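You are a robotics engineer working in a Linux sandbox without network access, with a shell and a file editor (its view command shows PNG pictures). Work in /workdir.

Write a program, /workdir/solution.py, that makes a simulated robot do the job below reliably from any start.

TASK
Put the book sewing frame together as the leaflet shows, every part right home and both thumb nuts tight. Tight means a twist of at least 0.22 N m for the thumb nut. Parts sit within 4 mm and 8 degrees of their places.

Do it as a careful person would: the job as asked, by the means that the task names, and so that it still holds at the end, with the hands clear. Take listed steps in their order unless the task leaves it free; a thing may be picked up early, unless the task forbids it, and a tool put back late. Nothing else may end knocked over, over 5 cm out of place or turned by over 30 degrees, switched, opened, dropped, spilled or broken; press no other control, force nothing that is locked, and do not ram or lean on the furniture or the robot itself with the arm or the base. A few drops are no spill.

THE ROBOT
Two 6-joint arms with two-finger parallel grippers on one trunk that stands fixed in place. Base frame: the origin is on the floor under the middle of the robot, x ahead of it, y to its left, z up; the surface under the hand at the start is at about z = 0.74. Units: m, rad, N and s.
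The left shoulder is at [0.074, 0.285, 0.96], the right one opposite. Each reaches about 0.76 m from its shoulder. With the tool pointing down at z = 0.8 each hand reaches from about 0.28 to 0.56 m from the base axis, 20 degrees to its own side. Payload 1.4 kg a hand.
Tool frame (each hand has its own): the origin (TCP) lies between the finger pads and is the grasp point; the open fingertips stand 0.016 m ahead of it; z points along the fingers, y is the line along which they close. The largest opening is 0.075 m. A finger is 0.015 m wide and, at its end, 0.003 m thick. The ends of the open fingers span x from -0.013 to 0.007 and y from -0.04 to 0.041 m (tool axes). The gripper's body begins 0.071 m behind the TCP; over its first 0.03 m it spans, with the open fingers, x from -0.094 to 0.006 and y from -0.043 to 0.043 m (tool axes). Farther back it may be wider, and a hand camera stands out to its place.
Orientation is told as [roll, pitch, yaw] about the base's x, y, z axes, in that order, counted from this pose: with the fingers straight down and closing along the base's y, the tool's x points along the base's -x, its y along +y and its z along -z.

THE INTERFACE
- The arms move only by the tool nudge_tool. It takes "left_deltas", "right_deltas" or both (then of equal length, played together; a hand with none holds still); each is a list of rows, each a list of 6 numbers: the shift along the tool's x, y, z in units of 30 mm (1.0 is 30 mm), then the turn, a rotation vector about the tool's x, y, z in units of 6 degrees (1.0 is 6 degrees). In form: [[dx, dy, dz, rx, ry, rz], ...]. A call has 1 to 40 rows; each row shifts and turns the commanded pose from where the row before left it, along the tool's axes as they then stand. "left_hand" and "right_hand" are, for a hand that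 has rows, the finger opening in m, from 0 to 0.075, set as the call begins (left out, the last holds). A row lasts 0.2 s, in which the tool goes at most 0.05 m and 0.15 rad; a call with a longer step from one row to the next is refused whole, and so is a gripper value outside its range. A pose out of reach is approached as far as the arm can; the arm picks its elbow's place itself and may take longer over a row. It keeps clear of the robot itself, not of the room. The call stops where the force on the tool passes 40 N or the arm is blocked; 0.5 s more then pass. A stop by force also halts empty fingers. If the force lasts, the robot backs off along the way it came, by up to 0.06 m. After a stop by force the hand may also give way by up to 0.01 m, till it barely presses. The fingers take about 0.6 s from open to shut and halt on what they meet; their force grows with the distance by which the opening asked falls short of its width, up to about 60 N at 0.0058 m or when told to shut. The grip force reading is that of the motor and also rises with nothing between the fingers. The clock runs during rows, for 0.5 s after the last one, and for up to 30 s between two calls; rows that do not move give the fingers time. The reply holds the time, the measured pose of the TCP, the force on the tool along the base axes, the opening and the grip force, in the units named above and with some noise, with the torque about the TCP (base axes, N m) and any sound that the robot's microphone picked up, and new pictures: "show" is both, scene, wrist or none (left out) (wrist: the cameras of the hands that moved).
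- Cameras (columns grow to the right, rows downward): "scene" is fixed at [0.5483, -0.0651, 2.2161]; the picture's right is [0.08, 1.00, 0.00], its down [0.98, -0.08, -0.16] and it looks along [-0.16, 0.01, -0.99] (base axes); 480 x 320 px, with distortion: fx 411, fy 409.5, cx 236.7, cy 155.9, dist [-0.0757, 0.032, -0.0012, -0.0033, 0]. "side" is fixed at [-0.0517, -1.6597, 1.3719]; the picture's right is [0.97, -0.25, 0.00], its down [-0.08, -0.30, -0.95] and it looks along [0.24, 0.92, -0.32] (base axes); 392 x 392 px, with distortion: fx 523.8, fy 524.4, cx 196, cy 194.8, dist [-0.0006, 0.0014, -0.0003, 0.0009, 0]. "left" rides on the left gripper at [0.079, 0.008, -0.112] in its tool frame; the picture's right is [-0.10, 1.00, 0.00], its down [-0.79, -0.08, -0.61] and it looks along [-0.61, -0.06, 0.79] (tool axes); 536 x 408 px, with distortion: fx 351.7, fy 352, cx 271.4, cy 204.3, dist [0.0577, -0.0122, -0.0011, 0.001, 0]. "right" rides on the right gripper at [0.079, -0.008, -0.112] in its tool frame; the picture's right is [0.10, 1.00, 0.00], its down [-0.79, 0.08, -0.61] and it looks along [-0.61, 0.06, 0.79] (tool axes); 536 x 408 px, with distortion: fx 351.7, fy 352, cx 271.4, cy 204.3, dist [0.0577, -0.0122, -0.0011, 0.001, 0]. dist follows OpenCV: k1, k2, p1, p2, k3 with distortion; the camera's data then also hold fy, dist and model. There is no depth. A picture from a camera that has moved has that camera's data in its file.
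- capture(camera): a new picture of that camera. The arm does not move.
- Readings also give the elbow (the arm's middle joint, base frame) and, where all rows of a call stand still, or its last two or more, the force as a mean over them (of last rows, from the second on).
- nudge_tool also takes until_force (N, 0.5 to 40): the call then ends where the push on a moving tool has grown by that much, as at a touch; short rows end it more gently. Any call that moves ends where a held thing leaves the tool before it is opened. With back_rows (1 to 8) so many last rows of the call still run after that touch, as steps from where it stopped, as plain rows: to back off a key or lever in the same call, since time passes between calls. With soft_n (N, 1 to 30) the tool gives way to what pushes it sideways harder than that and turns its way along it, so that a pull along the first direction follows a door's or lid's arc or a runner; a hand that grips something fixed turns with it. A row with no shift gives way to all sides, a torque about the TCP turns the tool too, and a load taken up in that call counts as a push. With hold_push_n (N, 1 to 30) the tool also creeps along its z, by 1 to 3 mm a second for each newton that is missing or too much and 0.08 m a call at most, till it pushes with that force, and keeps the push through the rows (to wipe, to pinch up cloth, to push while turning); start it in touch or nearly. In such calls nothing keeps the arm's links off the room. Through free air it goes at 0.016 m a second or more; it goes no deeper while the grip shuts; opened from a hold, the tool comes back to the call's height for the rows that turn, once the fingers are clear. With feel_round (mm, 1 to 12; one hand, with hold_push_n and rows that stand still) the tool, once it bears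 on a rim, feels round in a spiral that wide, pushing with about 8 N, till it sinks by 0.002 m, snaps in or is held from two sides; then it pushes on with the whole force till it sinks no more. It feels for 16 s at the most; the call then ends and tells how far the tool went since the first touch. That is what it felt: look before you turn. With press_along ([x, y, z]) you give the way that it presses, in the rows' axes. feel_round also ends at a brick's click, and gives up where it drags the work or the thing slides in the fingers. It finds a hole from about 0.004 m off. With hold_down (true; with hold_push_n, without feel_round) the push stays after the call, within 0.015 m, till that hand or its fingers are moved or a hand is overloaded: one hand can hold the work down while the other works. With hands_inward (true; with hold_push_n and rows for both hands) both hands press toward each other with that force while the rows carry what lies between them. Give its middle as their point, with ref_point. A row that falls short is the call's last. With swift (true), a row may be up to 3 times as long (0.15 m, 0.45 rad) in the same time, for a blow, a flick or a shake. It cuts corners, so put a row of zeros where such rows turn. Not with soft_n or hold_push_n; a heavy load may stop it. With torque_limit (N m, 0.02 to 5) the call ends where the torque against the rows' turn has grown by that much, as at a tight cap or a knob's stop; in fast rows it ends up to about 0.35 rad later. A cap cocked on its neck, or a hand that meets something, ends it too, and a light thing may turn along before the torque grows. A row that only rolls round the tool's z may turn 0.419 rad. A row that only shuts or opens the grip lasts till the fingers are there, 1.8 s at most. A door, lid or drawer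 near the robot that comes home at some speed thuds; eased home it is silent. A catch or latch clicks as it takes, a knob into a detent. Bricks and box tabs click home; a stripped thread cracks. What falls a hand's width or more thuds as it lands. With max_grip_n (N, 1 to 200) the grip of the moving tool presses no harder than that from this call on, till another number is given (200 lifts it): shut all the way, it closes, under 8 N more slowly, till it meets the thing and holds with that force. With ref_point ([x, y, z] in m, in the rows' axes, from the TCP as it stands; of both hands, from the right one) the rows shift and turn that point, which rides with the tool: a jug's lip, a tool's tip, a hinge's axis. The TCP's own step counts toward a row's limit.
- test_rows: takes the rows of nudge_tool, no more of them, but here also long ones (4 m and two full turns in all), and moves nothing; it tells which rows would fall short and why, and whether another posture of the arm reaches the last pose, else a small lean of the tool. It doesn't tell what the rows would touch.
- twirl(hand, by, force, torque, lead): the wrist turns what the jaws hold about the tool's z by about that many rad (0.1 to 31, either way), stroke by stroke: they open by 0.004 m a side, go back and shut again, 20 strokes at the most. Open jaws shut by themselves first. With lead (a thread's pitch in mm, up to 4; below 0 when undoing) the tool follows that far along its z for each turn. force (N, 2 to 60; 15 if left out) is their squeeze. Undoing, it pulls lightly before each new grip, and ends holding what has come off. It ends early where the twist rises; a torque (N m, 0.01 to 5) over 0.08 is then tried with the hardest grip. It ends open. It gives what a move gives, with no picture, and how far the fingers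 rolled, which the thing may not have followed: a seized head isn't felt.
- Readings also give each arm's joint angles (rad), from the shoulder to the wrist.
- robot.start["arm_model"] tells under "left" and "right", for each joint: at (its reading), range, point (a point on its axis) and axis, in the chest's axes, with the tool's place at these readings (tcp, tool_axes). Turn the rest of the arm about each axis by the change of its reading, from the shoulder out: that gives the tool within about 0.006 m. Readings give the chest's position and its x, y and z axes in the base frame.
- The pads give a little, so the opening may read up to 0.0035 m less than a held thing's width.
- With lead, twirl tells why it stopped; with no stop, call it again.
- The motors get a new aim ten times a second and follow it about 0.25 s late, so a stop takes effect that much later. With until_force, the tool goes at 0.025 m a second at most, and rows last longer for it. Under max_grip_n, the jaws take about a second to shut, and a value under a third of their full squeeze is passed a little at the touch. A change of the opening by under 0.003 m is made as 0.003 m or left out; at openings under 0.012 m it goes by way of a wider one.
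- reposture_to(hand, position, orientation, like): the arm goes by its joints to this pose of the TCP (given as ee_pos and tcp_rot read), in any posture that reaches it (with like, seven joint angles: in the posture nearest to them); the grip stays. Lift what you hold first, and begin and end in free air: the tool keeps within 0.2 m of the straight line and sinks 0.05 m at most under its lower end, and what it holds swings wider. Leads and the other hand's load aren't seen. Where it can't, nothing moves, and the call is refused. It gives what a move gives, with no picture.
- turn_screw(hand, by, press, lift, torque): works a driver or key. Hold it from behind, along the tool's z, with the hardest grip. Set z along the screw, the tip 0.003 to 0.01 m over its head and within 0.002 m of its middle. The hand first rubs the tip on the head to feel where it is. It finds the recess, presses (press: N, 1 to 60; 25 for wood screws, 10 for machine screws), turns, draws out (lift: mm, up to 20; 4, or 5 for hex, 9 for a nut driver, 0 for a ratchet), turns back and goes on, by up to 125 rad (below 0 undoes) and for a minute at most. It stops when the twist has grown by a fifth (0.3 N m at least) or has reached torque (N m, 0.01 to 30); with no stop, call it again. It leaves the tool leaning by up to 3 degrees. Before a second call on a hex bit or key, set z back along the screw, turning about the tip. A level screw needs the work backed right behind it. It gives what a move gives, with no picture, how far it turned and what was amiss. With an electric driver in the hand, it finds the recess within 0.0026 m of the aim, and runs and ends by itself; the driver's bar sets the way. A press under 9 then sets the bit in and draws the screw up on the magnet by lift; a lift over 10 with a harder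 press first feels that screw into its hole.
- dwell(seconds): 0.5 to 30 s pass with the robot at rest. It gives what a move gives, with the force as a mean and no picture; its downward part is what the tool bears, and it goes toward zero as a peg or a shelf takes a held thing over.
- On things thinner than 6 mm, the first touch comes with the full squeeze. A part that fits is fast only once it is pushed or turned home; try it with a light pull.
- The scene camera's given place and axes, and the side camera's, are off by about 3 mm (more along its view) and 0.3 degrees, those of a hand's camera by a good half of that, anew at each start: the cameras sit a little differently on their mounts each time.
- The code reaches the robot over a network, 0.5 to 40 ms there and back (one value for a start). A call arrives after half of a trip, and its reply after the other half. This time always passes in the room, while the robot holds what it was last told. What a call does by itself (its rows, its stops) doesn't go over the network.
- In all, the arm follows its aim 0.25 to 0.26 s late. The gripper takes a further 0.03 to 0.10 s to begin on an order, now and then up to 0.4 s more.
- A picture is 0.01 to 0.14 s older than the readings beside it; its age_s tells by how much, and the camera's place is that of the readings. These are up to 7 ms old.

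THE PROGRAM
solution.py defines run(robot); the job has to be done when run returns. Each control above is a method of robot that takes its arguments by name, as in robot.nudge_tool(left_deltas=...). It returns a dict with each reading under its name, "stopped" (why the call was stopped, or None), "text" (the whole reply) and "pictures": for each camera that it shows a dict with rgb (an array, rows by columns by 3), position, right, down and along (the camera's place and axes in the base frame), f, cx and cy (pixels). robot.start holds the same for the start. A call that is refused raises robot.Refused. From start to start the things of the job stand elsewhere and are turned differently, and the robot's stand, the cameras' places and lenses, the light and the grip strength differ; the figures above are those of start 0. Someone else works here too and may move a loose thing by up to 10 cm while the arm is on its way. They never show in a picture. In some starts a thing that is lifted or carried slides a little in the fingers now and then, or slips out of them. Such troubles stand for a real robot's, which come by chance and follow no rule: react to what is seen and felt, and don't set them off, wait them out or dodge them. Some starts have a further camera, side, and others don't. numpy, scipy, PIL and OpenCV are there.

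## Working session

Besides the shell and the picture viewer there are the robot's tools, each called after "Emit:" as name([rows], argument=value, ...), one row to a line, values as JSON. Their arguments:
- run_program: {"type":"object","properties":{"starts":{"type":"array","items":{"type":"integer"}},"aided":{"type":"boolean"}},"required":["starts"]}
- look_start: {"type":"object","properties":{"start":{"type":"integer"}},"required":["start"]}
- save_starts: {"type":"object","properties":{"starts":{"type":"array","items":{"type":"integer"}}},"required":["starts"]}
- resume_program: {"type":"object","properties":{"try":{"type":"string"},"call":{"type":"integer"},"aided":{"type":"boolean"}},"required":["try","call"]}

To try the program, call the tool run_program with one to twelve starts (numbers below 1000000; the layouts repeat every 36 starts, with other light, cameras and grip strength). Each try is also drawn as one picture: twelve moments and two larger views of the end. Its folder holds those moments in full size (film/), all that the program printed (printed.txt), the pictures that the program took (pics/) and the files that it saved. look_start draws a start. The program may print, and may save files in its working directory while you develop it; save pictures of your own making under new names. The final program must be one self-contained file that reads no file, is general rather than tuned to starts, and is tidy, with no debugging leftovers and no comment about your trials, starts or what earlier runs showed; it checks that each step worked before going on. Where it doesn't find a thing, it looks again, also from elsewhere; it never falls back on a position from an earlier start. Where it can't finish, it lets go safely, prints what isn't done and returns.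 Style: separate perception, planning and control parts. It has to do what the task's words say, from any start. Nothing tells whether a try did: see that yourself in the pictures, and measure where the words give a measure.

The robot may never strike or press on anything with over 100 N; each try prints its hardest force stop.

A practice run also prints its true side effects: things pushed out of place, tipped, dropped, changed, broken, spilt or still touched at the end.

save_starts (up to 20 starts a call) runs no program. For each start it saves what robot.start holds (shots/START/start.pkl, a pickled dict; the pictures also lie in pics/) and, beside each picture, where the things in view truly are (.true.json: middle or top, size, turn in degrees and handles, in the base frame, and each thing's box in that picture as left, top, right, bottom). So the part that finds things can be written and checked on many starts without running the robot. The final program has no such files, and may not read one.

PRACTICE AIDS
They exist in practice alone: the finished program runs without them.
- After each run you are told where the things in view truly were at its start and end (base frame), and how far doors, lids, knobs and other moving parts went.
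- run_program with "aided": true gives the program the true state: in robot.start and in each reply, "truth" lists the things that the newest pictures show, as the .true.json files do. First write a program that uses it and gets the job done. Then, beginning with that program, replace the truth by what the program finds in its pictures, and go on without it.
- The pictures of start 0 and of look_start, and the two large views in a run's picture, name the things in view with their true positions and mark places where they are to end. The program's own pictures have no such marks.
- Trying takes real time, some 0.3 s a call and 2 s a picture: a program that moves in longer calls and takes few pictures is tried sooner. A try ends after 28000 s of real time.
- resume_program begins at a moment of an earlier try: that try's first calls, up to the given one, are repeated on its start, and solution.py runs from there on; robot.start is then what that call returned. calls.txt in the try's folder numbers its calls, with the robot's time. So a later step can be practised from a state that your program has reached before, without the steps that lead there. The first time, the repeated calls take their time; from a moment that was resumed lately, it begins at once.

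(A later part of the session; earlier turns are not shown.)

```bash
cd /workdir; cat src/h_plan.py
```

```text
# ======================================================================================================
# Planning
# ======================================================================================================

LOWEST_JOINTS = np.array([-1.9, -0.9, 0.47, -1.46, -1.4, -1.98])
HIGHEST_JOINTS = np.array([1.9, 1.95, 2.72, 1.49, 1.4, 1.98])
EASY_JOINTS = np.array([[-1.5, -0.5, 1.5, -1.1, -0.3, -1.4], [1.5, 1.6, 2.4, 1.2, 0.3, 1.4]])
TRUNK = Shape(BLACK, 1000).box((0, 0, 830), (326, 860, 126)).cylinder(130, 0, 860).cylinder(80, 860, 1700)

# Beyond which distance things do not matter, and what the fingertips are allowed over the surface that a part lies on.
FAR, BRUSH = 0.04, 0.003


class Room:
    """Tells how far groups of balls are from a set of bodies, each a shape with its pose."""

    def __init__(self, bodies):
        solids = [(placed @ pose(solid.centre), *solid[1:]) for shape, placed in bodies for solid in shape.solids]
        placed, self.half, self.round = (np.array(column) for column in zip(*solids))
        self.back = inverse(placed)

    @staticmethod
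    def _distance(points, half, is_round):
        x, y, z = np.moveaxis(abs(points), -1, 0)
        x, y = np.where(is_round, np.sqrt(x * x + y * y), x), np.where(is_round, 0, y)
        x, y, z = x - half[..., 0], y - half[..., 1], z - half[..., 2]
        return np.sqrt(sum(np.maximum(d, 0) ** 2 for d in (x, y, z))) + np.minimum(np.maximum(np.maximum(x, y), z), 0)

    def clearance(self, balls):
        """For balls[case, group, member], the least distance in each case, up to FAR."""
        middles = balls[..., :3].mean(2)
        radii = (norm(balls[..., :3] - middles[:, :, None]) + balls[..., 3]).max(2)
        rough = self._distance(apply(self.back, middles.reshape(-1, 3)), self.half[:, None], self.round[:, None])
        rough = rough.reshape(-1, *radii.shape)
        solid, case, group = np.nonzero(rough - radii < np.minimum((rough + radii).min((0, 2)), FAR)[:, None])
        near, least = balls[case, group], np.full(len(balls), FAR)
        fine = self._distance(apply(self.back[solid], near[..., :3]), self.half[solid, None], self.round[solid, None])
        np.minimum.at(least, case, (fine - near[..., 3]).min(1))
        return least


def shape_balls(shape, placed):
    points = apply(placed, shape.surface[np.linspace(0, len(shape.surface) - 1, 84).astype(int)])
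    points = points[np.argsort(points[:, np.ptp(points, axis=0).argmax()])]
    return np.column_stack([points, np.zeros(84)]).reshape(-1, 14, 4)


def way_length(a, b):
    return norm((b - a) * [0.45, 0.4, 0.35, 0.25, 0.2, 0.14])


class Planner:
    """Postures and paths for one arm among the given bodies, with its fingers so far open and maybe a load."""

    def __init__(self, arm, level, bodies, opening, load=None, reserve=0.08):
        self.arm, self.level, self.reserve = arm, level, reserve
        self.room, self.trunk = Room([(TRUNK, np.eye(4))] + bodies), Room([(TRUNK, np.eye(4))])
        self.bare = hand_balls(opening)
        self.hand = np.concatenate([self.bare, shape_balls(*load)]) if load else self.bare

    def joints(self, tools):
        q = self.arm.linkage.joints(tools)
        return np.where(((q > LOWEST_JOINTS) & (q < HIGHEST_JOINTS)).all(-1, keepdims=True), q, np.nan)

    def strain(self, tools):
        """How awkward the postures for these tool poses are; infinite at the joints' limits."""
        q = self.arm.linkage.joints(tools)
        low, high = EASY_JOINTS
        beyond = np.maximum((low - q) / (low - LOWEST_JOINTS), (q - high) / (HIGHEST_JOINTS - high)).clip(0)
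        troubled = sum(1.2 * np.exp(-(norm(q - posture) / 0.35) ** 2) for posture in self.arm.shunned)
        return np.where((beyond < 1 - self.reserve).all(-1), beyond ** 2 @ [1, 1, 3.5, 1, 1, 1] + troubled, np.inf)

    def clearance(self, q):
        hand = placed_balls(self.arm.linkage.tool(q), self.hand)
        limbs = arm_balls(self.arm.kinematics, q)
        balls = np.concatenate([hand, limbs[:, None]], 1)
        as_read = placed_balls(self.arm.kinematics.tool(q), self.bare[:-1])
        few = hand[:, :, 10, None]
        own = norm(few[..., :3] - limbs[:, None, :4, :3]) - few[..., 3] - limbs[:, None, :4, 3]
        return np.min([self.room.clearance(balls), (balls[..., 2] - balls[..., 3]).min((1, 2)) - self.level + BRUSH,
                       1.3 * (self.trunk.clearance(as_read) - 0.006), own.min((1, 2)) - 0.01], 0)

    def crowding(self, tools):
        """How tight it gets for tools[case, stage]; infinite where the arm would touch something."""
        gaps = self.clearance(self.arm.linkage.joints(tools.reshape(-1, 4, 4))).reshape(tools.shape[:2])
        return np.where(gaps.min(1) > 0.03 * self.reserve - 0.001, (np.maximum(1 - gaps / 0.01, 0) ** 2).mean(1), np.inf)

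    def cheapest(self, tools, costs, roughly=False):
        """The cost and the index of the best of tools[case, stage]; roughly, by the postures alone."""
        costs = costs + self.strain(tools).mean(1)
        if roughly:
            return costs.min(), costs.argmin()
        order, best = np.argsort(costs), (np.inf, 0)
        for first in range(0, len(order), 16):
            some = order[first:first + 16]
            some = some[costs[some] < best[0]]
            if not len(some):
                break
            best = min(best, *zip(costs[some] + self.crowding(tools[some]), some))
        return best

    def route(self, end):
        """Postures, one for each row, on a free way from where the arm is to the end; None if there is none."""
        ways = (self._way(np.array([self.arm.q, end]), margin) for margin in (0.022, 0.012, 0.005, 0))
        return next((self._paced(way) for way in ways if way), None)

    def _way(self, ends, margin):
        gaps = np.maximum(self.clearance(ends), [-0.03, -0.002])

        def joined(a, b):
            path = np.linspace(a, b, math.ceil(way_length(a, b) / 0.008) + 2)[1:]
            need = (gaps - 0.0015 + 0.12 * way_length(path[:, None], ends)).min(1).clip(max=margin)
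            return all((self.clearance(path[k::4]) >= need[k::4]).all() for k in range(min(4, len(path))))

        if joined(*ends):
            return list(ends)
        outs = [[[q]] + [[q, up] for up in self._raised(q) if joined(q, up)] for q in ends]
        pairs = sorted(itertools.product(*outs), key=lambda pair: self._total(pair[0] + pair[1][::-1]))
        return next((a + b[::-1] for a, b in pairs[1:] if joined(a[-1], b[-1])), None) or self._explore(outs, joined)

    @staticmethod
    def _total(way):
        return sum(map(way_length, way, way[1:]))

    def _raised(self, q):
        """Postures above and behind the given one."""
        tool = self.arm.linkage.tool(q)
        back, aside = -tool[:3, 2], np.cross(tool[:3, 1], Z)
        shifts = np.array([0.025 * Z, 0.06 * Z, 0.13 * Z, 0.03 * back, 0.08 * back, 0.02 * Z - 0.08 * aside, 0.04 * (aside + Z)])
        options = [option for option in self.joints(pose(shifts) @ tool) if np.isfinite(option).all()]
        return options + [np.clip(q - [0, lift, -bend, 0, 0, 0], LOWEST_JOINTS, HIGHEST_JOINTS)
                          for lift, bend in ((0.25, 0), (0.5, 0.1), (0.9, 0.3))]

    def _explore(self, trees, joined):
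        """Grows random trees from both ends till they meet, and then cuts the corners."""
        chance = np.random.default_rng(0)
        ends = np.array([tree[0][0] for tree in trees])
        low = np.maximum(ends.min(0) - [0.4, 1.0, 0.6, 0.8, 0.6, 0.6], LOWEST_JOINTS)
        high = np.minimum(ends.max(0) + [0.4, 0.1, 0.6, 0.4, 0.6, 0.6], HIGHEST_JOINTS)
        for turn in range(400):
            mine, theirs, aim = trees[turn % 2], trees[1 - turn % 2], chance.uniform(low, high)
            branch = mine[way_length(np.array([b[-1] for b in mine]), aim).argmin()]
            q = branch[-1] + (aim - branch[-1]) * min(1, chance.uniform(0.03, 0.15) / way_length(branch[-1], aim))
            if not joined(branch[-1], q):
                continue
            mine.append(branch + [q])
            other = theirs[way_length(np.array([b[-1] for b in theirs]), q).argmin()]
            if joined(q, other[-1]):
                way, kept = (mine[-1] + other[::-1])[::1 - 2 * (turn % 2)], [0]
                while kept[-1] < len(way) - 1:
                    k = kept[-1]
                    kept.append(next(n for n in range(len(way) - 1, k, -1) if n == k + 1 or joined(way[k], way[n])))
                return [way[k] for k in kept]
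        return None

    def _paced(self, way):
        """Spaces the rows of a way: short ones near things and toward its end."""
        path = np.vstack([way[0]] + [np.linspace(a, b, math.ceil(way_length(a, b) / 0.006) + 2)[1:]
                                     for a, b in zip(way, way[1:])])
        steps = way_length(path[:-1], path[1:])
        pace = np.clip(1.4 * minimum_filter1d(self.clearance(path[1:]), 7), 0.012, 0.05)
        pace = np.minimum(pace, 0.004 + 0.8 * np.cumsum(steps[::-1])[::-1])
        times = np.concatenate([[0], np.cumsum(steps / pace + 1e-9)])
        rows = np.linspace(0, times[-1], math.ceil(times[-1]) + 1)[1:]
        return np.column_stack([np.interp(rows, times, joint) for joint in path.T])


# ------------------------------------------------------------------------------------------------------
# Taking parts from one place to another
# ------------------------------------------------------------------------------------------------------

Transfer = namedtuple("Transfer", "cost arm grip grasp goal")
NO_TRANSFER = Transfer(np.inf, None, None, None, None)
APPROACH = 0.045
LIFT = 0.03
OVERHEAD = 0.022
LENS = np.array([79, 0, -112]) * MM
PAD_TIP, PAD_MIDLINE = np.array([-0.5, 0, 15]) * MM, unit([-0.35, 0, -1])


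def grasps(kind, grip, placed, step=0.12):
    """Tool poses, in a part's frame, for taking it as it lies, and a cost for each."""
    lines, up = np.vstack([grip.lines, np.negative(grip.lines)]), placed[2, :3]
    lines = lines[abs(lines @ up) < (0.4 if grip.stretch else 0.27)]
    if grip.stretch is None:
        lines = np.vstack([unit(lines + np.outer(lean - lines @ up, up)) for lean in (0, -0.14, 0.14, -0.28, 0.28)])
    options = list(itertools.product(lines, np.arange(-0.72, 0.93, step), grip.holds))
    if not options:
        return np.zeros((0, 4, 4)), np.zeros(0)
    lines, tilts, holds = (np.array(column) for column in zip(*options))
    ahead = unit(np.cross(lines, up))
    axes = np.stack([ahead, lines, np.cross(ahead, lines)], -1) @ rot_y(-tilts) @ FINGERS_DOWN
    rise = up @ axes
    corners = np.vstack([FINGER_END, FINGER_KNEE]) + Y * grip.opening / 2 - PAD_TIP
    lowest = (rise @ np.vstack([corners, corners * [1, -1, 1]]).T).min(1)
    height = holds * MM @ up - (KINDS[kind].shape.surface @ up).min()
    below = np.minimum(0.009, np.maximum(height - 0.0025, 0.8 * height))
    spots = PAD_TIP + PAD_MIDLINE * ((below + lowest) / (rise @ PAD_MIDLINE))[:, None]
    tools, costs = pose(holds * MM, axes) @ pose(-spots), 14 * (lines @ up) ** 2 + (holds[:, 0] / 60) ** 2
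    if grip.stretch is None:
        return tools[spots[:, 2] < 0.018], (costs + grip.risk + 2 * lines[:, 2] ** 4)[spots[:, 2] < 0.018]
    bearing = holds[:, None] * [MM, MM, 0] + (np.arange(*grip.stretch)[:, None] + 0.5) * MM * Z
    x, _, z = np.moveaxis(apply(inverse(tools), bearing), -1, 0) / MM
    covered = ((x < 5.5) & (z < 14) & (x > 0.83 * z - 18.5)).sum(1)
    sole_out_of_view = np.maximum((inverse(tools)[:, :3, 3] - LENS) @ [1, 0, 0.25], 0) * (up[2] > -0.5)
    return tools[covered >= 5], (costs + 2 / np.maximum(covered, 1) + 20 * sole_out_of_view)[covered >= 5]


def staged(tools, rises, backs):
    """For each tool pose, the same raised and the same drawn back along the fingers."""
    return np.stack([pose(rise * Z) @ tools for rise in rises] + [tools @ pose(-back * Z) for back in backs], -3)


def plan_placing(planner, tools, costs, goals, depth, roughly=False):
    """The cost, the grasp and the goal with which a part is best set down, or slid down by a depth."""
    placings = (goals[:, None] @ tools).reshape(-1, 4, 4)
    costs = np.tile(costs, len(goals)) + 0.6 * (placings[:, 2, 0] + 0.25) ** 2
    able = np.flatnonzero(placings[:, 2, 2] < -3 * planner.reserve)
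    if not len(able):
        return np.inf, None, None
    short = pose(min(0.009, depth / 4) * Z) @ placings[able]
    cost, k = planner.cheapest(staged(short, (0, depth + OVERHEAD), (0.025,)), costs[able], roughly)
    return cost, tools[able[k] % len(tools)], goals[able[k] // len(tools)]


class Pickings:
    """The ways in which the arms can take a part as it is placed among some bodies."""

    def __init__(self, bench, kind, placed, bodies, any_grip=False):
        self.level, self.ways = bench.level, []
        middle = apply(placed, KINDS[kind].shape.middle)
        if bench.floor(middle) > max(bench.level, middle[2] - 0.008):
            bodies = [(shape, pose(-BRUSH * Z) @ body) for shape, body in bodies]
        for grip in KINDS[kind].grips[:None if any_grip else 1]:
            tools, costs = grasps(kind, grip, placed, 0.12 if abs(placed[2, 2]) > 0.9 and len(grip.lines) > 1 else 0.04)
            stages = staged(placed @ tools, (0, LIFT), (APPROACH / 2, APPROACH))
            for arm in bench.arms.values():
                planner = Planner(arm, self.level, bodies, grip.opening)
                total = costs + planner.strain(stages).mean(1)
                able = total < 2 + min((way[-1].min() for way in self.ways if way[1] is not grip), default=np.inf)
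                if able.any():
                    total[able] += planner.crowding(stages[able])
                    able &= np.isfinite(total)
                if able.any():
                    self.ways.append((planner, grip, tools[able], total[able]))

    def transfer(self, goals, depth=0.0, bodies=None, roughly=False):
        """The best way to one of the goals, maybe among other bodies than at the start."""
        options = [NO_TRANSFER]
        for planner, grip, tools, costs in self.ways:
            planner = Planner(planner.arm, self.level, bodies, grip.opening) if bodies else planner
            cost, grasp, goal = plan_placing(planner, tools, costs, goals, depth, roughly)
            options.append(Transfer(cost, planner.arm, grip, grasp, goal))
        return min(options, key=lambda option: option.cost)
```

```bash
cd /workdir; cat src/c_parts.py
```

```text
# ------------------------------------------------------------------------------------------------------
# The kit. Each part's frame lies at the middle of its lower end, z up as it sits in the finished frame.
# ------------------------------------------------------------------------------------------------------

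POSTS = (-132, 132)
TAPES = (-81, -27, 27, 81)
SLOT_LINE = -40


def bed_shape(holes=True):
    shape = Shape(WOOD, 6).box((0, 0, 13), (320, 150, 26), sole=SHADED)
    for x in POSTS + TAPES if holes else ():
        shape.square_hole((x, SLOT_LINE, 26), *((17, 17) if x in POSTS else (29.4, 5.2)))
    return shape


def stand_shape(outer=0):
    """A stand in one of its two mirrored forms, or without holes while that is not known."""
    shape = Shape(WALNUT, 5).box((0, 0, 14), (180, 125, 28))
    if outer:
        shape.square_hole((61.5 * outer, 37.5, 28), 17, 17)
        for x in (0, -60.5 * outer):
            shape.square_hole((x, 37.5, 28), 15.6, 5).square_hole((x, -37.5, 28), 29.4, 5.2)
    return shape


def anchor_shape():
    shape = Shape(BRASS, 2).box((0, 0, 17), (28, 4, 34), bevel=0.5, crease=0)
    return shape.window(20.9, 17.7, 9.6, 4, BRASS)


def upright_shape():
    shape = Shape(WOOD, 4).box((0, 0, 9), (16, 16, 18), bevel=0.3, crease=FAINT)
    shape.cylinder(27, 18, 30).ring(21, 36).cylinder(21, 32, 114, ends=()).ring(21, 110).cylinder(27, 116, 128)
    return shape.cylinder(7.4, 128, 180, kind=THREAD, bevel=0.7, ends=(1,))


def collar_shape():
    shape = Shape(TEAL, 2.5).cylinder(30, 0, 20, bevel=1.2)
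    return shape.round_hole((0, 0, 20), 8.7).round_hole((0, 0, 0), 8.7, -Z)


def crossbar_shape():
    shape = Shape(WOOD, 5).box((0, 0, 8), (304, 28, 16))
    for z, face in ((16, Z), (0, -Z)):
        for x in POSTS:
            shape.round_hole((x, 0, z), 9.6, face)
        for x in TAPES:
            shape.square_hole((x, 0, z), 15.2, 4.8, face)
    return shape


def nut_shape():
    return Shape(RED, 2.5).prism(37.4, 18, 8).round_hole((0, 0, 18), 8.7).round_hole((0, 0, 0), 8.7, -Z)


def hanger_shape():
    shape = Shape(BLACK, 2).box((0, 0, 21.25), (13.8, 3.4, 41.5), kind=STEEL, bevel=0.4)
    return shape.window(8.85, 9, 8.7, 3, STEEL).cylinder(19.5, 42, 55.9, bevel=2)


def symmetries(count, height=None):
    """Turns about z, and the same upside down for a part of the given height whose ends are alike."""
    turns = pose(axes=rot_z(2 * math.pi * np.arange(count) / count))
    return turns if height is None else np.concatenate([turns, turns @ pose(height * MM * Z, rot_x(math.pi))])


def askew(*slopes):
    """Lines across a part that lean toward its z axis by these slopes."""
    return unit([side + way * slope * Z for side in (X, Y) for way in (1, -1) for slope in slopes])


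# A grip closes along one of its lines on one of its holds, where the pads can bear on a stretch of the part's z axis.
# turns: how often a thing looks the same in a full turn. rests: the tilts about x (and spins about z), in degrees, at
# which it lies still. A part is fitted with its first grip. The others, which have no stretch, only serve to get it
# out of an awkward place, and it may turn in them.
Grip = namedtuple("Grip", "lines width opening holds stretch risk", defaults=(None, 0))
Kind = namedtuple("Kind", "count shape turns symmetries rests grips")
STANDING, LYING = (0, 0), (90, 0)
ALL_ROUND = rot_z(np.arange(12) * 15 * DEG) @ X
KINDS = {
    "bed": Kind(1, bed_shape(holes=False), 2, symmetries(2), [STANDING], []),
    "stand": Kind(2, stand_shape(), 2, symmetries(2), [STANDING], []),
    "crossbar": Kind(1, crossbar_shape(), 2, symmetries(2, 16), [STANDING, LYING],
                     [Grip([Y], 0.028, 0.042, [(x, 0, 8) for x in (0, -20, 20, -40, 40)], (0, 16)),
                      Grip([Z], 0.016, 0.03, [(x, y, 8) for x in (0, -30, 30) for y in (-8, 8)])]),
    "upright": Kind(2, upright_shape(), 4, symmetries(4), [LYING, (90, 30), (90, 60), STANDING],
                    [Grip(ALL_ROUND, 0.027, 0.041, [(0, 0, 121)], (115, 128)),
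                     Grip(ALL_ROUND, 0.021, 0.035, [(0, 0, z) for z in (45, 75, 100)], risk=1)]),
    "collar": Kind(2, collar_shape(), 16, symmetries(16, 20), [STANDING, LYING],
                   [Grip(ALL_ROUND, 0.03, 0.044, [(0, 0, 10)], (0, 20))]),
    "nut": Kind(2, nut_shape(), 8, symmetries(16, 18), [STANDING, LYING], [Grip(ALL_ROUND, 0.036, 0.05, [(0, 0, 9)], (0, 18))]),
    "anchor": Kind(4, anchor_shape(), 2, symmetries(2), [LYING, STANDING],
                   [Grip([X], 0.028, 0.037, [(0, 0, 28), (0, 0, 19)], (0, 34)), Grip([Z], 0.034, 0.046, [(0, 0, 17)]),
                    Grip(askew(0.1, 0.4), 0.028, 0.048, [(0, 0, 7), (0, 0, 17), (0, 0, 27)], risk=2.5),
                    Grip(askew(0.7, 1.1, 1.8, 4), 0.04, 0.056, [(0, 0, 17)], risk=3)]),
    "hanger": Kind(4, hanger_shape(), 2, symmetries(2), [(79, 0), (86, 90), STANDING, (180, 0)],
                   [Grip(ALL_ROUND, 0.02, 0.032, [(0, 0, 51)], (42, 56)),
                    Grip(askew(0.2, 0.55), 0.014, 0.044, [(0, 0, 27)], risk=2.7),
                    Grip(askew(0.85, 1.2, 1.6), 0.014, 0.066, [(0, 0, 28)], risk=3.0),
                    Grip(askew(0.5, 0.9), 0.022, 0.036, [(0, 0, 47)], risk=5.2),
                    Grip([Z], 0.056, 0.068, [(0, 0, 28)], risk=3.7)]),
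}

# A seat's place along the slot line and above the bed's underside, how far the part slides to get there, and the
# kind of thing that takes it. The steps stand in the leaflet's order.
Seat = namedtuple("Seat", "kind x level depth base")
STEPS = [[Seat("anchor", x, 14, 12, "bed") for x in (27, 81, -27, -81)],
         [Seat("upright", x, 8, 18, "bed") for x in POSTS],
         [Seat("collar", x, 136, 52, "upright") for x in POSTS[::-1]],
         [Seat("crossbar", 0, 156, 32, "bed")],
         [Seat("nut", x, 179, 9, "upright") for x in POSTS],
         [Seat("hanger", x, 130, 42, "crossbar") for x in TAPES[::-1]]]
SEATS = [seat for step in STEPS for seat in step]

# A tight nut's height on its upright, the angle from the start of the thread to there, and the torque to tighten it
# with: the 0.22 N m of the task and a margin for how roughly the arm feels it.
NUT_TIGHT, NUT_TURNS, NUT_TORQUE = 0.164, 6 * 2 * math.pi, 0.35
NUT_GRIP = KINDS["nut"].grips[0]


def seat_on_bed(seat):
    return pose(np.array([seat.x, SLOT_LINE, seat.level]) * MM)


def stand_load(outer):
    """What a stand carries at the start, and where. Its two forms mirror each other."""
    places = (("collar", 61.5, -35.6, 28), ("upright", 61.5, 37.5, 10), ("anchor", 0, -37.5, 16),
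              ("anchor", -60.5, -37.5, 16))
    return [(kind, pose(np.array([outer * x, y, z]) * MM)) for kind, x, y, z in places]


# One finger in tool axes, y counted outward from its pad: two convex pieces and the outline that the camera sees.
FINGER_END = np.array([[6.5, 0, 16], [6.5, 2.8, 16], [-7.5, 0, 14], [-7.5, 2.8, 14]]) * MM
FINGER_KNEE = np.array([[6.5, 0, -12], [6.5, 7.5, -12], [-29, 0, -12], [-29, 7.5, -12]]) * MM
FINGER_ROOT = np.array([[6.7, 0, -56], [6.7, 25, -56], [-72, 0, -56], [-72, 25, -56]]) * MM
FINGER_OUTLINE = np.array([[[6.2, 2.65, 15.5], [6.3, 7.45, -11.9]], [[6.3, 7.45, -11.9], [6.6, 21.2, -45.8]],
                           [[5.0, 0.2, 16.05], [-7.5, -0.25, 13.85]], [[-7.5, -0.25, 13.85], [-45.2, 1.65, -30.7]],
                           [[5.7, 1.55, 15.75], [5.5, 1.3, 15.85]]]) * MM
WIDEST = 0.075


def hand_balls(opening):
    """Balls (x, y, z, radius) in tool axes that stand for a hand with its camera, in groups of 14."""
    rings = [FINGER_END + t * (FINGER_KNEE - FINGER_END) for t in (0, 0.2, 0.45, 0.7)]
    rings += [FINGER_KNEE + t * (FINGER_ROOT - FINGER_KNEE) for t in (0, 0.25, 0.5, 0.75, 1)]
    rings[-1] = rings[-1] - np.outer([0, 0, 1, 1], 0.016 * X)
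    finger = np.vstack([np.linspace(ring[k], ring[k + 2], 7) for ring in rings for k in (0, 1)])
    radii = 0.1 * np.maximum(-finger[:, 2] - 0.012, 0)
    finger = np.column_stack([finger + np.outer(opening / 2 - radii * (finger[:, 1] > 0), Y), radii])
    body = [[x, y, -0.08, 0.021] for x in np.linspace(-0.08, -0.008, 4) for y in np.linspace(-0.024, 0.024, 7)]
    camera = [[x, 0, -0.124, 0.016] for x in np.linspace(-0.01, 0.07, 9)] + [[0.086, y, -0.121, 0.022] for y in (-0.008, 0.008)]
    motors = [[-0.044, 0, z, 0.04] for z in (-0.115, -0.145, -0.175)]
    return np.vstack([finger, finger * [1, -1, 1, 1], body, camera, motors]).reshape(-1, 14, 4)


def arm_balls(kinematics, q):
    """14 balls in base axes that stand for an arm from its shoulder to its wrist."""
    places, axes = kinematics.frames(q)
    knee = places[2] + axes[2] @ [-0.06, 0, 0.03]
    centres = [places[1] + t * (places[2] - places[1]) for t in np.linspace(0.2, 1, 5)]
    centres += [knee + t * (places[3] - knee) for t in np.linspace(0, 1, 8)]
    centres = np.stack(centres + [places[4] + axes[3] @ [-0.06, 0, 0]], -2)
    return np.concatenate([centres, np.full(centres.shape[:-1] + (1,), 0.048)], -1)


def placed_balls(tool, balls):
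    centres = apply(tool, balls.reshape(-1, 4)[:, :3]).reshape(tool.shape[:-2] + balls.shape[:-1] + (3,))
    return np.concatenate([centres, np.broadcast_to(balls[..., 3:], centres.shape[:-1] + (1,))], -1)
```

```bash
cd /workdir; cat src/i_plan.py; cat src/k_arm.py src/l_fitting.py
```

```text
# ------------------------------------------------------------------------------------------------------
# Laying the work out
# ------------------------------------------------------------------------------------------------------

LEAFLET_BULK = functools.reduce(lambda shape, k: shape.box((80 + 16 * k, 0, 23 * k), (250 - 32 * k, 450, 46 * k)),
                                range(1, 7), Shape(ANY, 1000))
BED_BULK = Shape(ANY, 1000).box((0, 0, 13), (345, 175, 26))
STAND_BULK = Shape(ANY, 1000).box((0, 0, 105), (190, 135, 210))
UPRIGHT_BULK = Shape(ANY, 1000).cylinder(70, 0, 180)
UNSEEN_TABLE = Shape(ANY, 1000).box((700, 0, 840), (800, 1600, 210))
HAND_BULK = Shape(ANY, 1000).box((-44, 0, -130), (104, 125, 160)).box((55, 0, -122), (110, 60, 46))
FINGER_BULK = Shape(ANY, 1000).box((-11, 0, 2), (36, 12, 28)).box((-30, 0, -31), (74, 34, 38))
LIMB_BULK = Shape(ANY, 1000).cylinder(90, -42, 42)
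PARKED = np.array([1.55, -0.25, 1.75, 1.25, 0, 0])
STROKE_STEP = 0.125

# Slants of a line of sight, the best first, and spots of a picture that keep the fingers well away from what it shows.
FROM_ABOVE, ASLANT, FROM_THE_SIDE = (0.36, 0.06, 0.2, 0.5, 0.65, 0.8, 0.95), (1.1, 0.95, 1.25, 1.4, 1.55), (1.4, 1.1, 1.25, 1.55)
PAST_THE_FINGERS = ((0, -0.33), (-0.42, -0.28), (0.42, -0.28))


def bodies_of(bench, but=()):
    """The shape and pose of everything that an arm has to keep clear of."""
    bodies = [(STAND_BULK if thing.name == "stand" and thing in bench.unread else thing.shape, thing.pose())
              for thing in bench.world.things if thing not in but]
    bodies += [(haunt.part.shape if haunt.base else UPRIGHT_BULK, haunt.placed) for haunt in bench.haunts()]
    if any(thing.name == "stand" and not bench.knows(thing) for thing in bench.unread):
        bodies.append((UNSEEN_TABLE, np.eye(4)))
    return bodies if bench.leaflet is None else bodies + [(LEAFLET_BULK, bench.leaflet)]


def frame_bodies(bed, seat):
    """The frame on a bed at this pose, as it stands when a seat is the last of its step to be filled."""
    done = SEATS[:max(k for k, other in enumerate(SEATS) if other.kind == seat.kind) + 1]
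    return [(KINDS["bed"].shape, bed)] + [(KINDS[other.kind].shape, bed @ seat_on_bed(other)) for other in done if other != seat]


def goals_of(bed, seat):
    return bed @ seat_on_bed(seat) @ KINDS[seat.kind].symmetries


def gaps(bodies, shape, poses):
    """How far a shape is from the bodies at each of the poses."""
    return Room(bodies).clearance(placed_balls(poses, np.pad(shape.surface[None, ::2], ((0, 0), (0, 0), (0, 1)))))


def other_arm_bodies(bench, arm):
    other, = (other for other in bench.arms.values() if other is not arm)
    hand = [(HAND_BULK, other.tool())] + [(FINGER_BULK, other.tool() @ pose(way * (other.opening / 2 + 0.004))) for way in (Y, -Y)]
    return hand + [(LIMB_BULK, pose(ball[:3])) for ball in arm_balls(other.kinematics, other.q)]


def plan_view(bench, point, distance, arms, earlier, slants, spots=((0, -0.24),)):
    """An arm and a tool pose from which its camera sees a point, if possible from elsewhere than the earlier places:
    at one of the spots of its picture, and at one of the slants from the vertical, the nearer to the first the better."""
    best, things = (np.inf, None, None), [(thing.shape, thing.pose()) for thing in bench.world.things]
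    grid = np.meshgrid(np.arange(24) * 15 * DEG, slants, (-0.7, 0, 0.7), (1, 1.15, 1.3, 1.5), range(len(spots)))
    yaw, slant, roll, reach, spot = (column.ravel() for column in grid)
    for arm in arms:
        others = other_arm_bodies(bench, arm)
        planner, screens = Planner(arm, bench.level, bodies_of(bench) + others, WIDEST), Room([(TRUNK, np.eye(4))] + things + others)
        mount = bench.eyes.cameras[arm.side].local
        ahead = unit(np.pad(spots, ((0, 0), (0, 1)), constant_values=1) @ mount[:3, :3].T)[spot]
        across = unit(np.cross(Y, ahead))
        sighting = pose(mount[:3, 3] + ahead * distance * reach[:, None], np.stack([across, np.cross(ahead, across), ahead], -1))
        tools = pose(point, rot_z(yaw) @ rot_y(-slant) @ FINGERS_DOWN @ rot_z(roll)) @ inverse(sighting)
        eyes, q = apply(tools, mount[:3, 3]), planner.joints(tools)
        costs = planner.strain(tools) + (slant - slants[0]) ** 2 + 0.3 * roll ** 2 + 3 * (reach - 1)
        costs += sum(2 * np.exp(-(norm(eyes - eye) / (0.4 * distance)) ** 2) for eye in earlier)
        costs += 0.5 * np.nan_to_num(way_length(arm.q, q))
        for k in np.argsort(costs):
            if costs[k] >= best[0]:
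                break
            sight = np.pad(np.linspace(eyes[k], point + 0.015 * Z, 40)[:-7], ((0, 0), (0, 1)))
            if planner.clearance(q[k, None])[0] > 0.022 and screens.clearance(sight[None, None])[0] > 0.008:
                best = (costs[k], arm, tools[k])
    return best[1:]


def plan_strokes(bench, place, bodies):
    """The cost, the arm, the grasp and the headings of the best stroke for turning a nut down at a place."""
    tools, _ = grasps("nut", NUT_GRIP, np.eye(4))
    tools = tools[(tools[:, 1, 1] > 0.999) & (tools[:, 0, 2] > -0.01)][::2][:3]
    headings = np.arange(math.pi, -math.pi, -STROKE_STEP)
    options = [(np.inf, None, None, None)]
    for arm, grasp in itertools.product(bench.arms.values(), tools):
        planner = Planner(arm, bench.level, bodies, NUT_GRIP.opening)
        stages = staged(pose(place, rot_z(headings)) @ grasp, (0,), (0.02,))
        q = planner.joints(stages)
        able = (q[..., 2] > 0.95).all(1) & (abs(q[:, 0, 3:]) < [1.35, 1.1, 1.9]).all(1)
        if able.any() and bodies:
            able[able] = planner.clearance(q[able, 0]) > 0.0015
        runs = [list(run) for ok, run in itertools.groupby(range(len(able)), able.__getitem__) if ok]
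        run = max(runs, key=len, default=[])
        if len(run) > 6:
            cost = 2 / (len(run) * STROKE_STEP) + 1.5 * grasp[0, 2] ** 2 + 3 * (np.maximum(1.5 - q[run, 0, 2], 0) ** 2).mean()
            options.append((cost, arm, grasp, headings[run]))
    return min(options, key=lambda option: option[0])


def slide(start, end, count):
    """Poses along the bed's way from one pose to another."""
    return np.array([start @ from_twist(twist_between(start, end) * share) for share in np.linspace(0, 1, count)])


def plan_bed(bench, parts):
    """Where the bed should stand, so that each part is within easy reach of its seat."""
    now, shape = bench.bed.pose(), bench.bed.shape
    stands = [(stand.shape, stand.pose()) for stand in bench.things["stand"]]
    loose = [thing for thing in bench.world.things if thing.parent is None and thing.name not in FURNITURE]
    spare = min(0.015, gaps(stands, shape, now[None])[0] - 0.001)
    bar, nuts = STEPS[3][0], STEPS[4]
    bar_grasps = grasps("crossbar", KINDS["crossbar"].grips[0], np.eye(4))
    planners = [Planner(arm, bench.level, [], WIDEST) for arm in bench.arms.values()]
    pickings = {seat: Pickings(bench, seat.kind, parts[seat].pose(), bodies_of(bench, (parts[seat],)))
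                for seat in STEPS[0] + STEPS[1] if parts[seat].parent is not bench.bed}

    def costs(bed, way):
        yield min(6, *(plan_placing(p, *bar_grasps, goals_of(bed, bar), bar.depth * MM, True)[0] for p in planners))
        for nut in nuts:
            place = (bed @ seat_on_bed(nut))[:3, 3]
            yield min(6, plan_strokes(bench, place, [])[0]) + 20 * max(0, 0.37 - place[0])
        for seat, picking in pickings.items():
            yield 0.2 * min(5, picking.transfer(goals_of(bed, seat), seat.depth * MM + 0.01, roughly=True).cost) ** 2
        for thing in loose if len(way) else ():
            yield 0.15 * (gaps([(shape, placed) for placed in way], thing.shape, thing.pose()[None])[0] < 0.02)

    moves = np.array(list(itertools.product(np.arange(-0.24, 0.061, 0.03), np.linspace(-0.12, 0.12, 9), (-0.25, 0, 0.25))))
    moves = moves[(abs(moves[:, 2]) < 4.5 * norm(moves[:, :2])) & (norm(moves) > 0.001)]
    best = (sum(costs(now, [])), now)
    for cost, (x, y, turn) in sorted(zip(0.6 + 3 * norm(moves * [1, 1.3, 0.4]), map(tuple, moves))):
        bed = pose((x, y, 0)) @ now @ pose(axes=rot_z(turn))
        way = slide(now, bed, 7)
        if gaps(stands, shape, way).min() > spare and bench.inset(apply(bed, shape.surface)).min() > 0.01:
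            for cost in itertools.accumulate(costs(bed, way), initial=cost):
                if cost > best[0]:
                    break
            else:
                best = (cost, bed)
    return best[1]


def free_spots(bench, kind, bodies, chance):
    """Poses at which a part could be laid on the table, those nearest to where an arm works best first."""
    shape, count = KINDS[kind].shape, 4000
    places = np.column_stack([chance.uniform([0.24, -0.62], [0.6, 0.62], (count, 2)), np.full(count, bench.level)])
    rest = resting(kind, *KINDS[kind].rests[0])
    spots = pose(places, rot_z(chance.uniform(0, 2 * math.pi, count))) @ pose(-apply(rest, shape.middle) * [1, 1, 0]) @ rest
    spots = spots[bench.inset(apply(spots, shape.surface[::8])).min(1) > 0.022]
    spots = spots[gaps(bodies, shape, spots) > 0.018] if len(spots) else spots
    reach = np.min([norm((spots[:, :3, 3] - arm.kinematics.base)[:, :2]) for arm in bench.arms.values()], 0)
    return spots[np.argsort(abs(reach - 0.32) + chance.uniform(0, 0.15, len(spots)))]


def ways_to_lay(part):
    """The poses, against a resting one, at which a part may be let go. A hanger may stay on edge, and a flat part that
    is upset need only be turned so far that it falls flat."""
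    spec = KINDS[part.name]
    rest = resting(part.name, *spec.rests[0])
    ways = rolled(rest, (0, 66, 90, 114)) if part.name == "hanger" else [rest]
    if part.name == "upright":
        ways += [resting(part.name, *other) for other in spec.rests[1:3]]
    elif part.name != "hanger" and upset(part.name, part.pose()):
        ways += [resting(part.name, spec.rests[0][0] + tilt) for tilt in (-38, 20, 38)]
    return np.concatenate([inverse(rest) @ way @ spec.symmetries for way in ways])


def plan_shift(bench, part, bodies, keep_off, onward, chance, first_choice=None):
    """A transfer that lays a part down where it is handier. onward tells the cost of going on from a pose."""
    pickings, options = Pickings(bench, part.name, part.pose(), bodies, any_grip=True), [NO_TRANSFER]
    spots = list(free_spots(bench, part.name, bodies + keep_off, chance)[:200]) if pickings.ways else []
    for spot in spots if first_choice is None else [first_choice] + spots:
        step = pickings.transfer(spot @ ways_to_lay(part))
        if np.isfinite(step.cost):
            left = step.goal if part.name == "hanger" and step.grip.stretch else spot
            cramped = (FAR - gaps(bodies, part.shape, spot[None])[0]) * (10 if step.grip.stretch else 100)
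            options.append(step._replace(cost=step.cost + min(onward(left), 50) + cramped + norm((spot - part.pose())[:3, 3])))
        if sum(option.cost < 50 for option in options) >= 12:
            break
    return min(options, key=lambda option: option.cost)

# ======================================================================================================
# Control
# ======================================================================================================

ROW_UNITS = np.array([0.03] * 3 + [6 * DEG] * 3)
STIFFNESS = np.array([80.0, 80, 80, 10, 10, 10])
SCATTER = np.array([2.0, 3.0, 4.5, 3.2, 2.3, 2.6]) * 1e-3


def read_tool(reply, side):
    turn = Rotation.from_euler("xyz", reply[side + "_tcp_rot"]).as_matrix()
    return pose(reply[side + "_ee_pos"], turn @ FINGERS_DOWN)


class Lag:
    """Learns how far each joint trails its aim: a bias, and friction against the way it goes."""

    DOUBT = np.array([[1, 3, 3, 3, 2, 1], [1.5, 4, 4, 3, 2, 2]]).T * 1e-3

    def __init__(self):
        self.parts = np.array([np.zeros(6), [6, 6.5, 15, 11, 11.7, 11.5]]).T * 1e-3
        self.covariance = self.DOUBT[:, :, None] ** 2 * np.eye(2)

    def lead(self, q, change):
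        """How far past its goal each joint has to be aimed to make this change. Friction grows with the load."""
        upper, fore, wrist = np.cumsum(q[1:4])
        hand = math.sin(wrist) * (1 + math.cos(q[4])) / 2
        loads = np.abs([0, 2.3 * (hand + 4 * math.sin(fore - 0.25) + 6.5 * math.sin(upper)), 0, 10 * hand, 0, 0])
        return self.parts[:, 0] + (self.parts[:, 1] + loads * 1e-3) * np.clip(change / 0.0005, -1, 1)

    def forget(self, distance):
        self.covariance += min(1.0, distance / 0.25) * ((0.7 * self.DOUBT[:, :, None]) ** 2 * np.eye(2) - self.covariance)

    def learn(self, change, miss):
        for k in np.flatnonzero(abs(change) > 0.0005):
            row = np.array([1, np.sign(change[k])])
            cross = self.covariance[k] @ row
            gain = cross / (row @ cross + SCATTER[k] ** 2)
            self.parts[k] += gain * np.clip(miss[k], -0.012, 0.012)
            self.covariance[k] -= np.outer(gain, cross)


class Arm:
    """Drives one arm by its joints, aiming past each goal by the lag that the joint's friction takes up."""

    SLOP = spread(0.7, 0.2)

    def __init__(self, robot, world, side):
        self.robot, self.world, self.side = robot, world, side
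        base = np.add(robot.start["chest position"], robot.start["arm_model"][side]["point"][0])
        self.kinematics = Kinematics([base[0], base[1], robot.start["chest position"][2]])
        self.linkage = Linkage(world, self.kinematics)
        self.hand = world.put(Node(world, side), self.linkage, np.eye(4), self.SLOP)
        self.held, self.hold = None, None
        self.bound_for, self.shunned = None, []
        self.lag = Lag()
        self.command = read_tool(robot.start, side)
        self.aim = self.linkage.q = self.kinematics.joints(self.command)
        self.in_step = False
        self._read(robot.start)

    @property
    def q(self):
        return self.linkage.q

    def tool(self):
        return self.hand.pose()

    def spans(self, grip):
        """Whether the fingers stand as far apart as they would in a grip."""
        if grip.stretch is None:
            return 1.2 * MM < self.opening < grip.opening - 5 * MM
        return abs(self.opening + 1.3 * MM - grip.width) < 2.5 * MM

    def balls(self):
        return np.vstack([*placed_balls(self.tool(), hand_balls(self.opening)), arm_balls(self.kinematics, self.q)])

    def joints(self, tool):
        """The joint readings that put the hand at a pose near its present one."""
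        tool = tool @ inverse(self.hand.local)
        q = self.linkage.joints(tool, self.linkage.leaning)
        if np.isnan(q).any():
            raise Setback(f"the {self.side} arm does not reach")
        return self._past_play(q)

    def _past_play(self, q):
        leaning = np.clip(self.linkage.leaning + (q - self.q) / 0.0005, -1, 1)
        return np.clip(q + Linkage.PLAY * (leaning - self.linkage.leaning), LOWEST_JOINTS - 0.03, HIGHEST_JOINTS + 0.02)

    def _read(self, reply):
        q = self.kinematics.joints(read_tool(reply, self.side))
        moved = np.nan_to_num(q - self.q)
        self.linkage.leaning = np.clip(self.linkage.leaning + moved / np.maximum(Linkage.PLAY, 0.002), -1, 1)
        self.linkage.q = self.q + moved
        self.world.fade(self.hand, 0.96 * math.exp(-norm(moved) / 0.8), self.SLOP)
        self.opening = reply[self.side + "_width"]
        self.reply = reply

    def synchronise(self):
        """Gives the robot the commanded pose outright, since rows only tell it changes."""
        angles = Rotation.from_matrix(self.command[:3, :3] @ FINGERS_DOWN).as_euler("xyz")
        try:
            self._read(self.robot.reposture_to(hand=self.side, position=self.command[:3, 3].tolist(),
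                                               orientation=angles.tolist()))
            self.in_step = True
        except self.robot.Refused:
            pass

    def lose_step(self):
        self.aim, self.command, self.in_step = self.q, self.kinematics.tool(self.q), False

    def send(self, aims, still=0, opening=None, **options):
        """Plays joint aims, a row for each. Returns False where the robot ended the call early."""
        rows = []
        for aim in aims:
            aim = np.clip(aim, LOWEST_JOINTS - [0, 0, 0.1, 0.05, 0.08, 0.06], HIGHEST_JOINTS + 0.04)
            twist = twist_between(self.command, self.kinematics.tool(aim))
            count = math.ceil(max(norm(twist[:3]) / 0.045, norm(twist[3:]) / 0.14, 1e-6))
            for k in range(count):
                tool = self.kinematics.tool(self.aim + (aim - self.aim) * (k + 1) / count)
                rows.append((twist_between(self.command, tool) / ROW_UNITS).tolist())
                self.command = tool
            self.aim = aim
        rows += [[0.0] * 6] * still
        if opening is not None:
            options[self.side + "_hand"] = float(opening)
        for k in range(0, len(rows), 40):
            try:
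                self._read(self.robot.nudge_tool(**{self.side + "_deltas": rows[k:k + 40]}, **options))
            except self.robot.Refused as refusal:
                self.reply = {**self.reply, "stopped": str(refusal)}
            if self.reply["stopped"] or "out of reach" in self.reply["text"]:
                self.lose_step()
                return False
        return True

    def offset_for(self, point, force, torque=(0, 0, 0)):
        """How far the aim has to be shifted for the hand to exert a force and a torque at a point."""
        wrench = np.concatenate([force, torque + np.cross(point - self.tool()[:3, 3], force)])
        return self.kinematics.jacobian(self.q).T @ wrench / STIFFNESS

    def twist(self):
        """The clockwise torque of the hand: the mean of what the robot reckons and what the roll's lag tells."""
        by_lag = STIFFNESS[5] * (self.aim - self.q - self.lag.lead(self.q, 1))[5] / -self.tool()[2, 2]
        return (by_lag + self.reply[self.side + "_torque"][2]) / 2

    def follow(self, path, still=1, extra=0.0, learn=True, **options):
        """Moves through joint angles, a row for each."""
        changes = np.diff([self.q, *path], axis=0)
        aims = [q + self.lag.lead(q, change) + extra for q, change in zip(path, changes)]
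        before = self.q
        if not self.send(aims, still, **options):
            raise Setback(f"the {self.side} arm stopped: {self.reply['stopped'] or 'out of reach'}")
        self.lag.forget(way_length(before, self.q) + 0.003)
        if learn:
            self.lag.learn(changes[-1], path[-1] - self.q)

    def line(self, tool, step=0.008, **options):
        start = self.tool()
        twist = twist_between(start, tool)
        count = max(1, math.ceil(max(norm(twist[:3]) / step, norm(twist[3:]) / 0.1)))
        self.follow([self.joints(start @ from_twist(twist * (k + 1) / count)) for k in range(count)], **options)

    def effects(self, point):
        """How a point that rides with the hand shifts and turns with each joint."""
        return adjoint(pose(self.tool()[:3, 3] - point)) @ self.linkage.jacobian()

    def settle(self, tool, point, weights, tries=3):
        """Steps toward a pose, by as few joints as will do, till the weighted miss at a point of the hand is under 1."""
        subsets = np.array(list(itertools.product((0, 1), repeat=6)))
        for _ in range(tries):
            now = self.tool()
            miss = weights @ np.concatenate([apply(tool, point) - apply(now, point), rot_vector(tool @ inverse(now))])
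            if norm(miss) < 1:
                return True
            effects = (weights @ self.effects(apply(now, point))) * subsets[:, None]
            changes = np.linalg.pinv(effects) @ miss * subsets
            left = norm((effects @ changes[..., None])[..., 0] - miss) ** 2 + 0.5 * ((effects * SCATTER) ** 2).sum((1, 2))
            self.follow([self._past_play(self.q + changes[1 + left[1:].argmin()])])
        return False

    def dip(self, point, depth):
        """Lowers a point by the shoulder alone, so that friction keeps the other joints just where they are."""
        change = -np.eye(6)[1] * depth / self.effects(point)[2, 1]
        self.follow([self.q + change * share for share in ((0.35, 0.7, 1) if depth > 0 else (1,))], learn=False)

    def grip(self, opening, still=3, **options):
        """Lets the joints go slack, and moves the fingers if an opening is given."""
        self.send([self.q + self.lag.lead(self.q, 0)], still, opening, **options)


class Fitting:
    """A held part on its way to its seat, which is given in the frame of a base and lies a depth below the way in."""

    def __init__(self, arm, base, local, depth):
        self.arm, self.part, self.base, self.local, self.depth = arm, arm.held, base, local, depth
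        self.onlooker, self.viewpoints = None, []
        surface = self.part.shape.surface
        self.span = 0 if KINDS[self.part.name].turns > 4 else min(surface[surface[:, 2] < 0.01, 0].max(), POSTS[1] * MM)
        self.sole = Z * (0 if self.seat()[2, 2] > 0 else surface[:, 2].max())

    def seat(self):
        return self.base.pose() @ self.local

    def foot(self):
        return apply(self.part.pose(), self.sole)

    def height(self):
        """How far the part's higher end stands above its place."""
        ends = self.sole + np.outer((-1, 1), X) * self.span
        return (apply(self.part.pose(), ends) - apply(self.seat(), ends))[:, 2].max()

    def well_in(self):
        beside = norm((self.foot() - apply(self.seat(), self.sole))[:2])
        return beside < 0.006 and self.height() < max(self.depth / 2, self.depth - 0.006)

    def tool(self, height):
        return pose(height * Z) @ self.seat() @ inverse(self.part.local)

    def _slant(self):
        """The foot's twist for each metre that a dip raises it."""
        effect = self.arm.effects(self.foot())[:, 1]
        return effect / effect[2]

    def landing(self):
        """The shift and the turn against the seat with which a dip from here comes to the way in."""
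        off = np.concatenate([self.foot() - apply(self.seat(), self.sole), rot_vector(self.part.pose() @ inverse(self.seat()))])
        return (off - self._slant() * (off[2] - self.depth))[[0, 1, 5]]

    def hover(self, above, mark):
        """The tool pose, point and weights for settling where a dip will land with this shift and turn."""
        slant, sole = self._slant(), apply(self.seat(), self.sole)
        off = np.array([mark[0], mark[1], self.depth, 0, 0, mark[2]]) + above * slant
        tool = pose(off[:3]) @ turned_about(sole, rot(off[3:])) @ self.seat() @ inverse(self.part.local)
        shear = np.eye(6)
        shear[:, 2] -= slant * [1, 1, 0, 1, 1, 1]
        tolerance = [0.5 * MM, 0.5 * MM, 2.2 * MM, 0.03, 1.5 * MM / max(self.span, 0.05), 0.5 * MM / max(self.span, 0.02) if self.span else 0.1]
        weights = adjoint(pose(axes=self.seat()[:3, :3].T)) @ shear / np.array(tolerance)[:, None]
        return tool, apply(self.part.local, self.sole), weights
```

```bash
cd /workdir; cat dev/rp.py; cat dev/t32.py; cat dev/ed.py; cat dev/build.sh; cat dev/s.sh; grep -n "= step\|setback\|Setback" runs/039_start21/log.txt | head -30
```

```text
# offline replay of dumped looks: exec'ed prelude
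import sys,glob,io,os,pickle,time
sys.path.insert(0,'/workdir/dev'); os.chdir('/tmp')
exec(''.join(open(f).read() for f in sorted(glob.glob('/workdir/src/[a-p]_*.py'))))
np.set_printoptions(precision=1, suppress=True, linewidth=190)
_SHARED = {**{('shape', k): v.shape for k, v in KINDS.items()}, **{('grip', k, i): g for k, v in KINDS.items() for i, g in enumerate(v.grips)}}
class Rob:
    def capture(s,camera): return {'pictures':{camera:s.data}}
class _U(pickle.Unpickler):
    def persistent_load(self, n): return self.rob if n == 'robot' else _SHARED[n] if isinstance(n, tuple) else globals()[n]
def load(f):
    b,data,truth=pickle.load(open(f,'rb')); u=_U(io.BytesIO(b)); u.rob=Rob(); u.rob.data=data
    bench,arm=u.load(); bench.__dict__.setdefault('last_seat',{}); bench.demand=Bench.CLEAR_MATCH; return bench,arm,data,truth
def loadjob(f):
    u=_U(open(f,'rb')); u.rob=Rob(); job=u.load()[0]; job.bench.__dict__.setdefault('last_seat',{}); job.searched={}; return job
def draw(im,eyes,picture,thing,col,k=2):
    T=thing.pose(); S = inverse(picture.camera.pose()) @ T; eye = inverse(S)[:3, 3]; E = thing.shape.edges(eye)
    m = eyes.unhidden(picture, apply(T, E.points), (thing,)) & ~thing.shape.hides(eye, E.points + 0.001 * E.outward, -0.15 * MM)
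    for u, v in picture.project(apply(S, E.points[m])): cv2.circle(im, (int(round(k * u + (k-1)/2)), int(round(k * v + (k-1)/2))), 1, col, -1)
def canvas(data,k=2): return cv2.resize((255 * (np.asarray(data['rgb']) / 255.) ** 0.75).astype(np.uint8), None, fx=k, fy=k, interpolation=cv2.INTER_CUBIC)
# can dropped parts be planned for?  t32.py kind [n]
exec(open('/workdir/dev/rp.py').read())
import re
kind=sys.argv[1]; N=int(sys.argv[2]) if len(sys.argv)>2 else 12
rng=np.random.default_rng(int(os.environ.get('SEED',0)))
cases=[]
for d in sorted(glob.glob('/workdir/runs/035*')):
    for m in re.finditer(rf'= step (\d+) fit {kind}@(-?\d+)',open(d+'/log.txt').read()): cases.append((d,int(m[1]),int(m[2])))
for i in range(N):
    d,n,x=cases[rng.integers(len(cases))]
    job=loadjob(f'{d}/s{n:02d}.pkl'); b=job.bench; seat=next(s for s in SEATS if s.kind==kind and s.x==x); part=job.parts[seat]
    for a in job.hands.arms: a.shunned=[]
    goal=(b.bed.pose()@seat_on_bed(seat))[:3,3]; others=[(t.shape,t.pose()) for t in b.world.things if t is not part and t.name not in FURNITURE]
    p0=middle_of(part)
    while True:
        p=p0+rng.uniform()*(goal-p0)+rng.normal(size=3)*0.05; p[2]=0.74
        rest=dict(upright=(90,30*rng.integers(3)),anchor=(90,0),hanger=[(79,0),(86,90)][rng.integers(2)]).get(kind,[(0,0),(90,0),(90,0)][rng.integers(3)])
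        R=pose(axes=rot_z(rng.uniform(0,6.28)))@resting(kind,*rest); R[:2,3]+=p[:2]-apply(R,part.shape.middle)[:2]
        P=b.settled(part.shape,R)
        if gaps(others+[(LEAFLET_BULK,b.leaflet)],part.shape,P[None])[0]>0 and b.inset(p)>0.01: break
    b.world.put(part,None,P,0); t=time.process_time(); out=[]
    info=f"{d[-3:]} {n} at {middle_of(part)*1e3} up {P[2,:3]}"
    for k in range(4):
        c=job.plan_fit(seat).cost; out.append(f'fit {c:.1f}')
        if c<=EASY_TRANSFER[kind]+1: break
        m=job.plan_move(seat,b.bed.pose(),[])
        if m is None:
            out.append('nomove' if Pickings(b,kind,part.pose(),bodies_of(b,[part]),True).ways else 'NOPICK'); break
        out.append(f'move {m.cost:.1f} w{m.grip.width} up{m.goal[2,:3]}')
        G=m.goal
        if KINDS[kind].rests[0]==STANDING and upset(kind,G):
            u=G[:3,2]*np.sign(G[2,2]); G=b.settled(part.shape,turned_about(apply(G,part.shape.middle),rot(unit(np.cross(u,Z))*math.acos(u[2])))@G)
        if kind=='anchor' and upset(kind,G):
            u=G[:3,1]*np.sign(G[2,1]); G=b.settled(part.shape,turned_about(apply(G,part.shape.middle),rot(unit(np.cross(u,Z))*math.acos(u[2])))@G)
        b.world.put(part,None,G,0)
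    print('OK ' if np.isfinite(c) else 'BAD',info,*out,f'{time.process_time()-t:.0f}s',flush=True)
def sub(f,a,b,n=1):
    f='/workdir/'+f; s=open(f).read(); assert a in s,(f,a); open(f,'w').write(s.replace(a,b,n))
def between(f,a,b,new):
    f='/workdir/'+f; s=open(f).read(); i=s.index(a); j=s.index(b,i) if b else len(s); open(f,'w').write(s[:i]+new+s[j:])
#!/bin/bash
# build.sh "debug args" -> debug build ; build.sh final -> plain
cd /workdir
if [ "$1" = final ]; then cat src/[a-p]_*.py > solution.py; else (cat src/[a-p]_*.py dev/dbg.py; echo "def run(robot): debug(robot, $1)") > solution.py; fi
python -c "import ast;ast.parse(open('/workdir/solution.py').read())"
#!/bin/bash
# s.sh RUNPREFIX : short summary of setbacks
for f in /workdir/runs/$1*/log.txt; do echo "$(basename $(dirname $f)): $(grep -h '!!\|FAILED\|CRASH\|DONE\|STOP' $f | sed -e "s/ \['[a-z_]*'[],].*//" -e 's/  !! SETBACK c[0-9]* //' -e 's/  !! //' -e 's/cannot be found/nf/' -e 's/is not where it was/gone/' -e 's/cannot be taken where it lies/untakeable/' -e 's/the //g' | cut -c1-110 | awk '{k=$0; sub(/^p[0-9]+ /,"",k); if(k==p){printf "+"} else printf " | %s",$0; p=k}')"; done
1:= step 1 survey c0 t0 real 0
67:= step 2 lay_out c41 t102 real 79
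68:= step 2 move_aside hanger@81 c41 t102 real 88
69:= step 2 move_aside hanger@27 c41 t102 real 88
70:= step 2 move_aside nut@132 c41 t102 real 88
71:= step 2 move_aside hanger@-27 c41 t102 real 88
72:= step 2 move_aside hanger@-81 c41 t102 real 88
73:= step 2 move_aside nut@-132 c41 t102 real 89
74:= step 2 move_aside crossbar@0 c41 t102 real 89
113:= step 3 fit anchor@-27 c86 t170 real 141
148:= step 4 draw_bed_near c113 t198 real 167
158:= step 5 fit anchor@27 c138 t222 real 193
212:= step 6 fit anchor@81 c169 t260 real 225
305:= step 7 fit anchor@-81 c241 t353 real 306
349:= step 8 fit upright@-132 c271 t392 real 337
407:= step 9 fit upright@132 c309 t440 real 378
```

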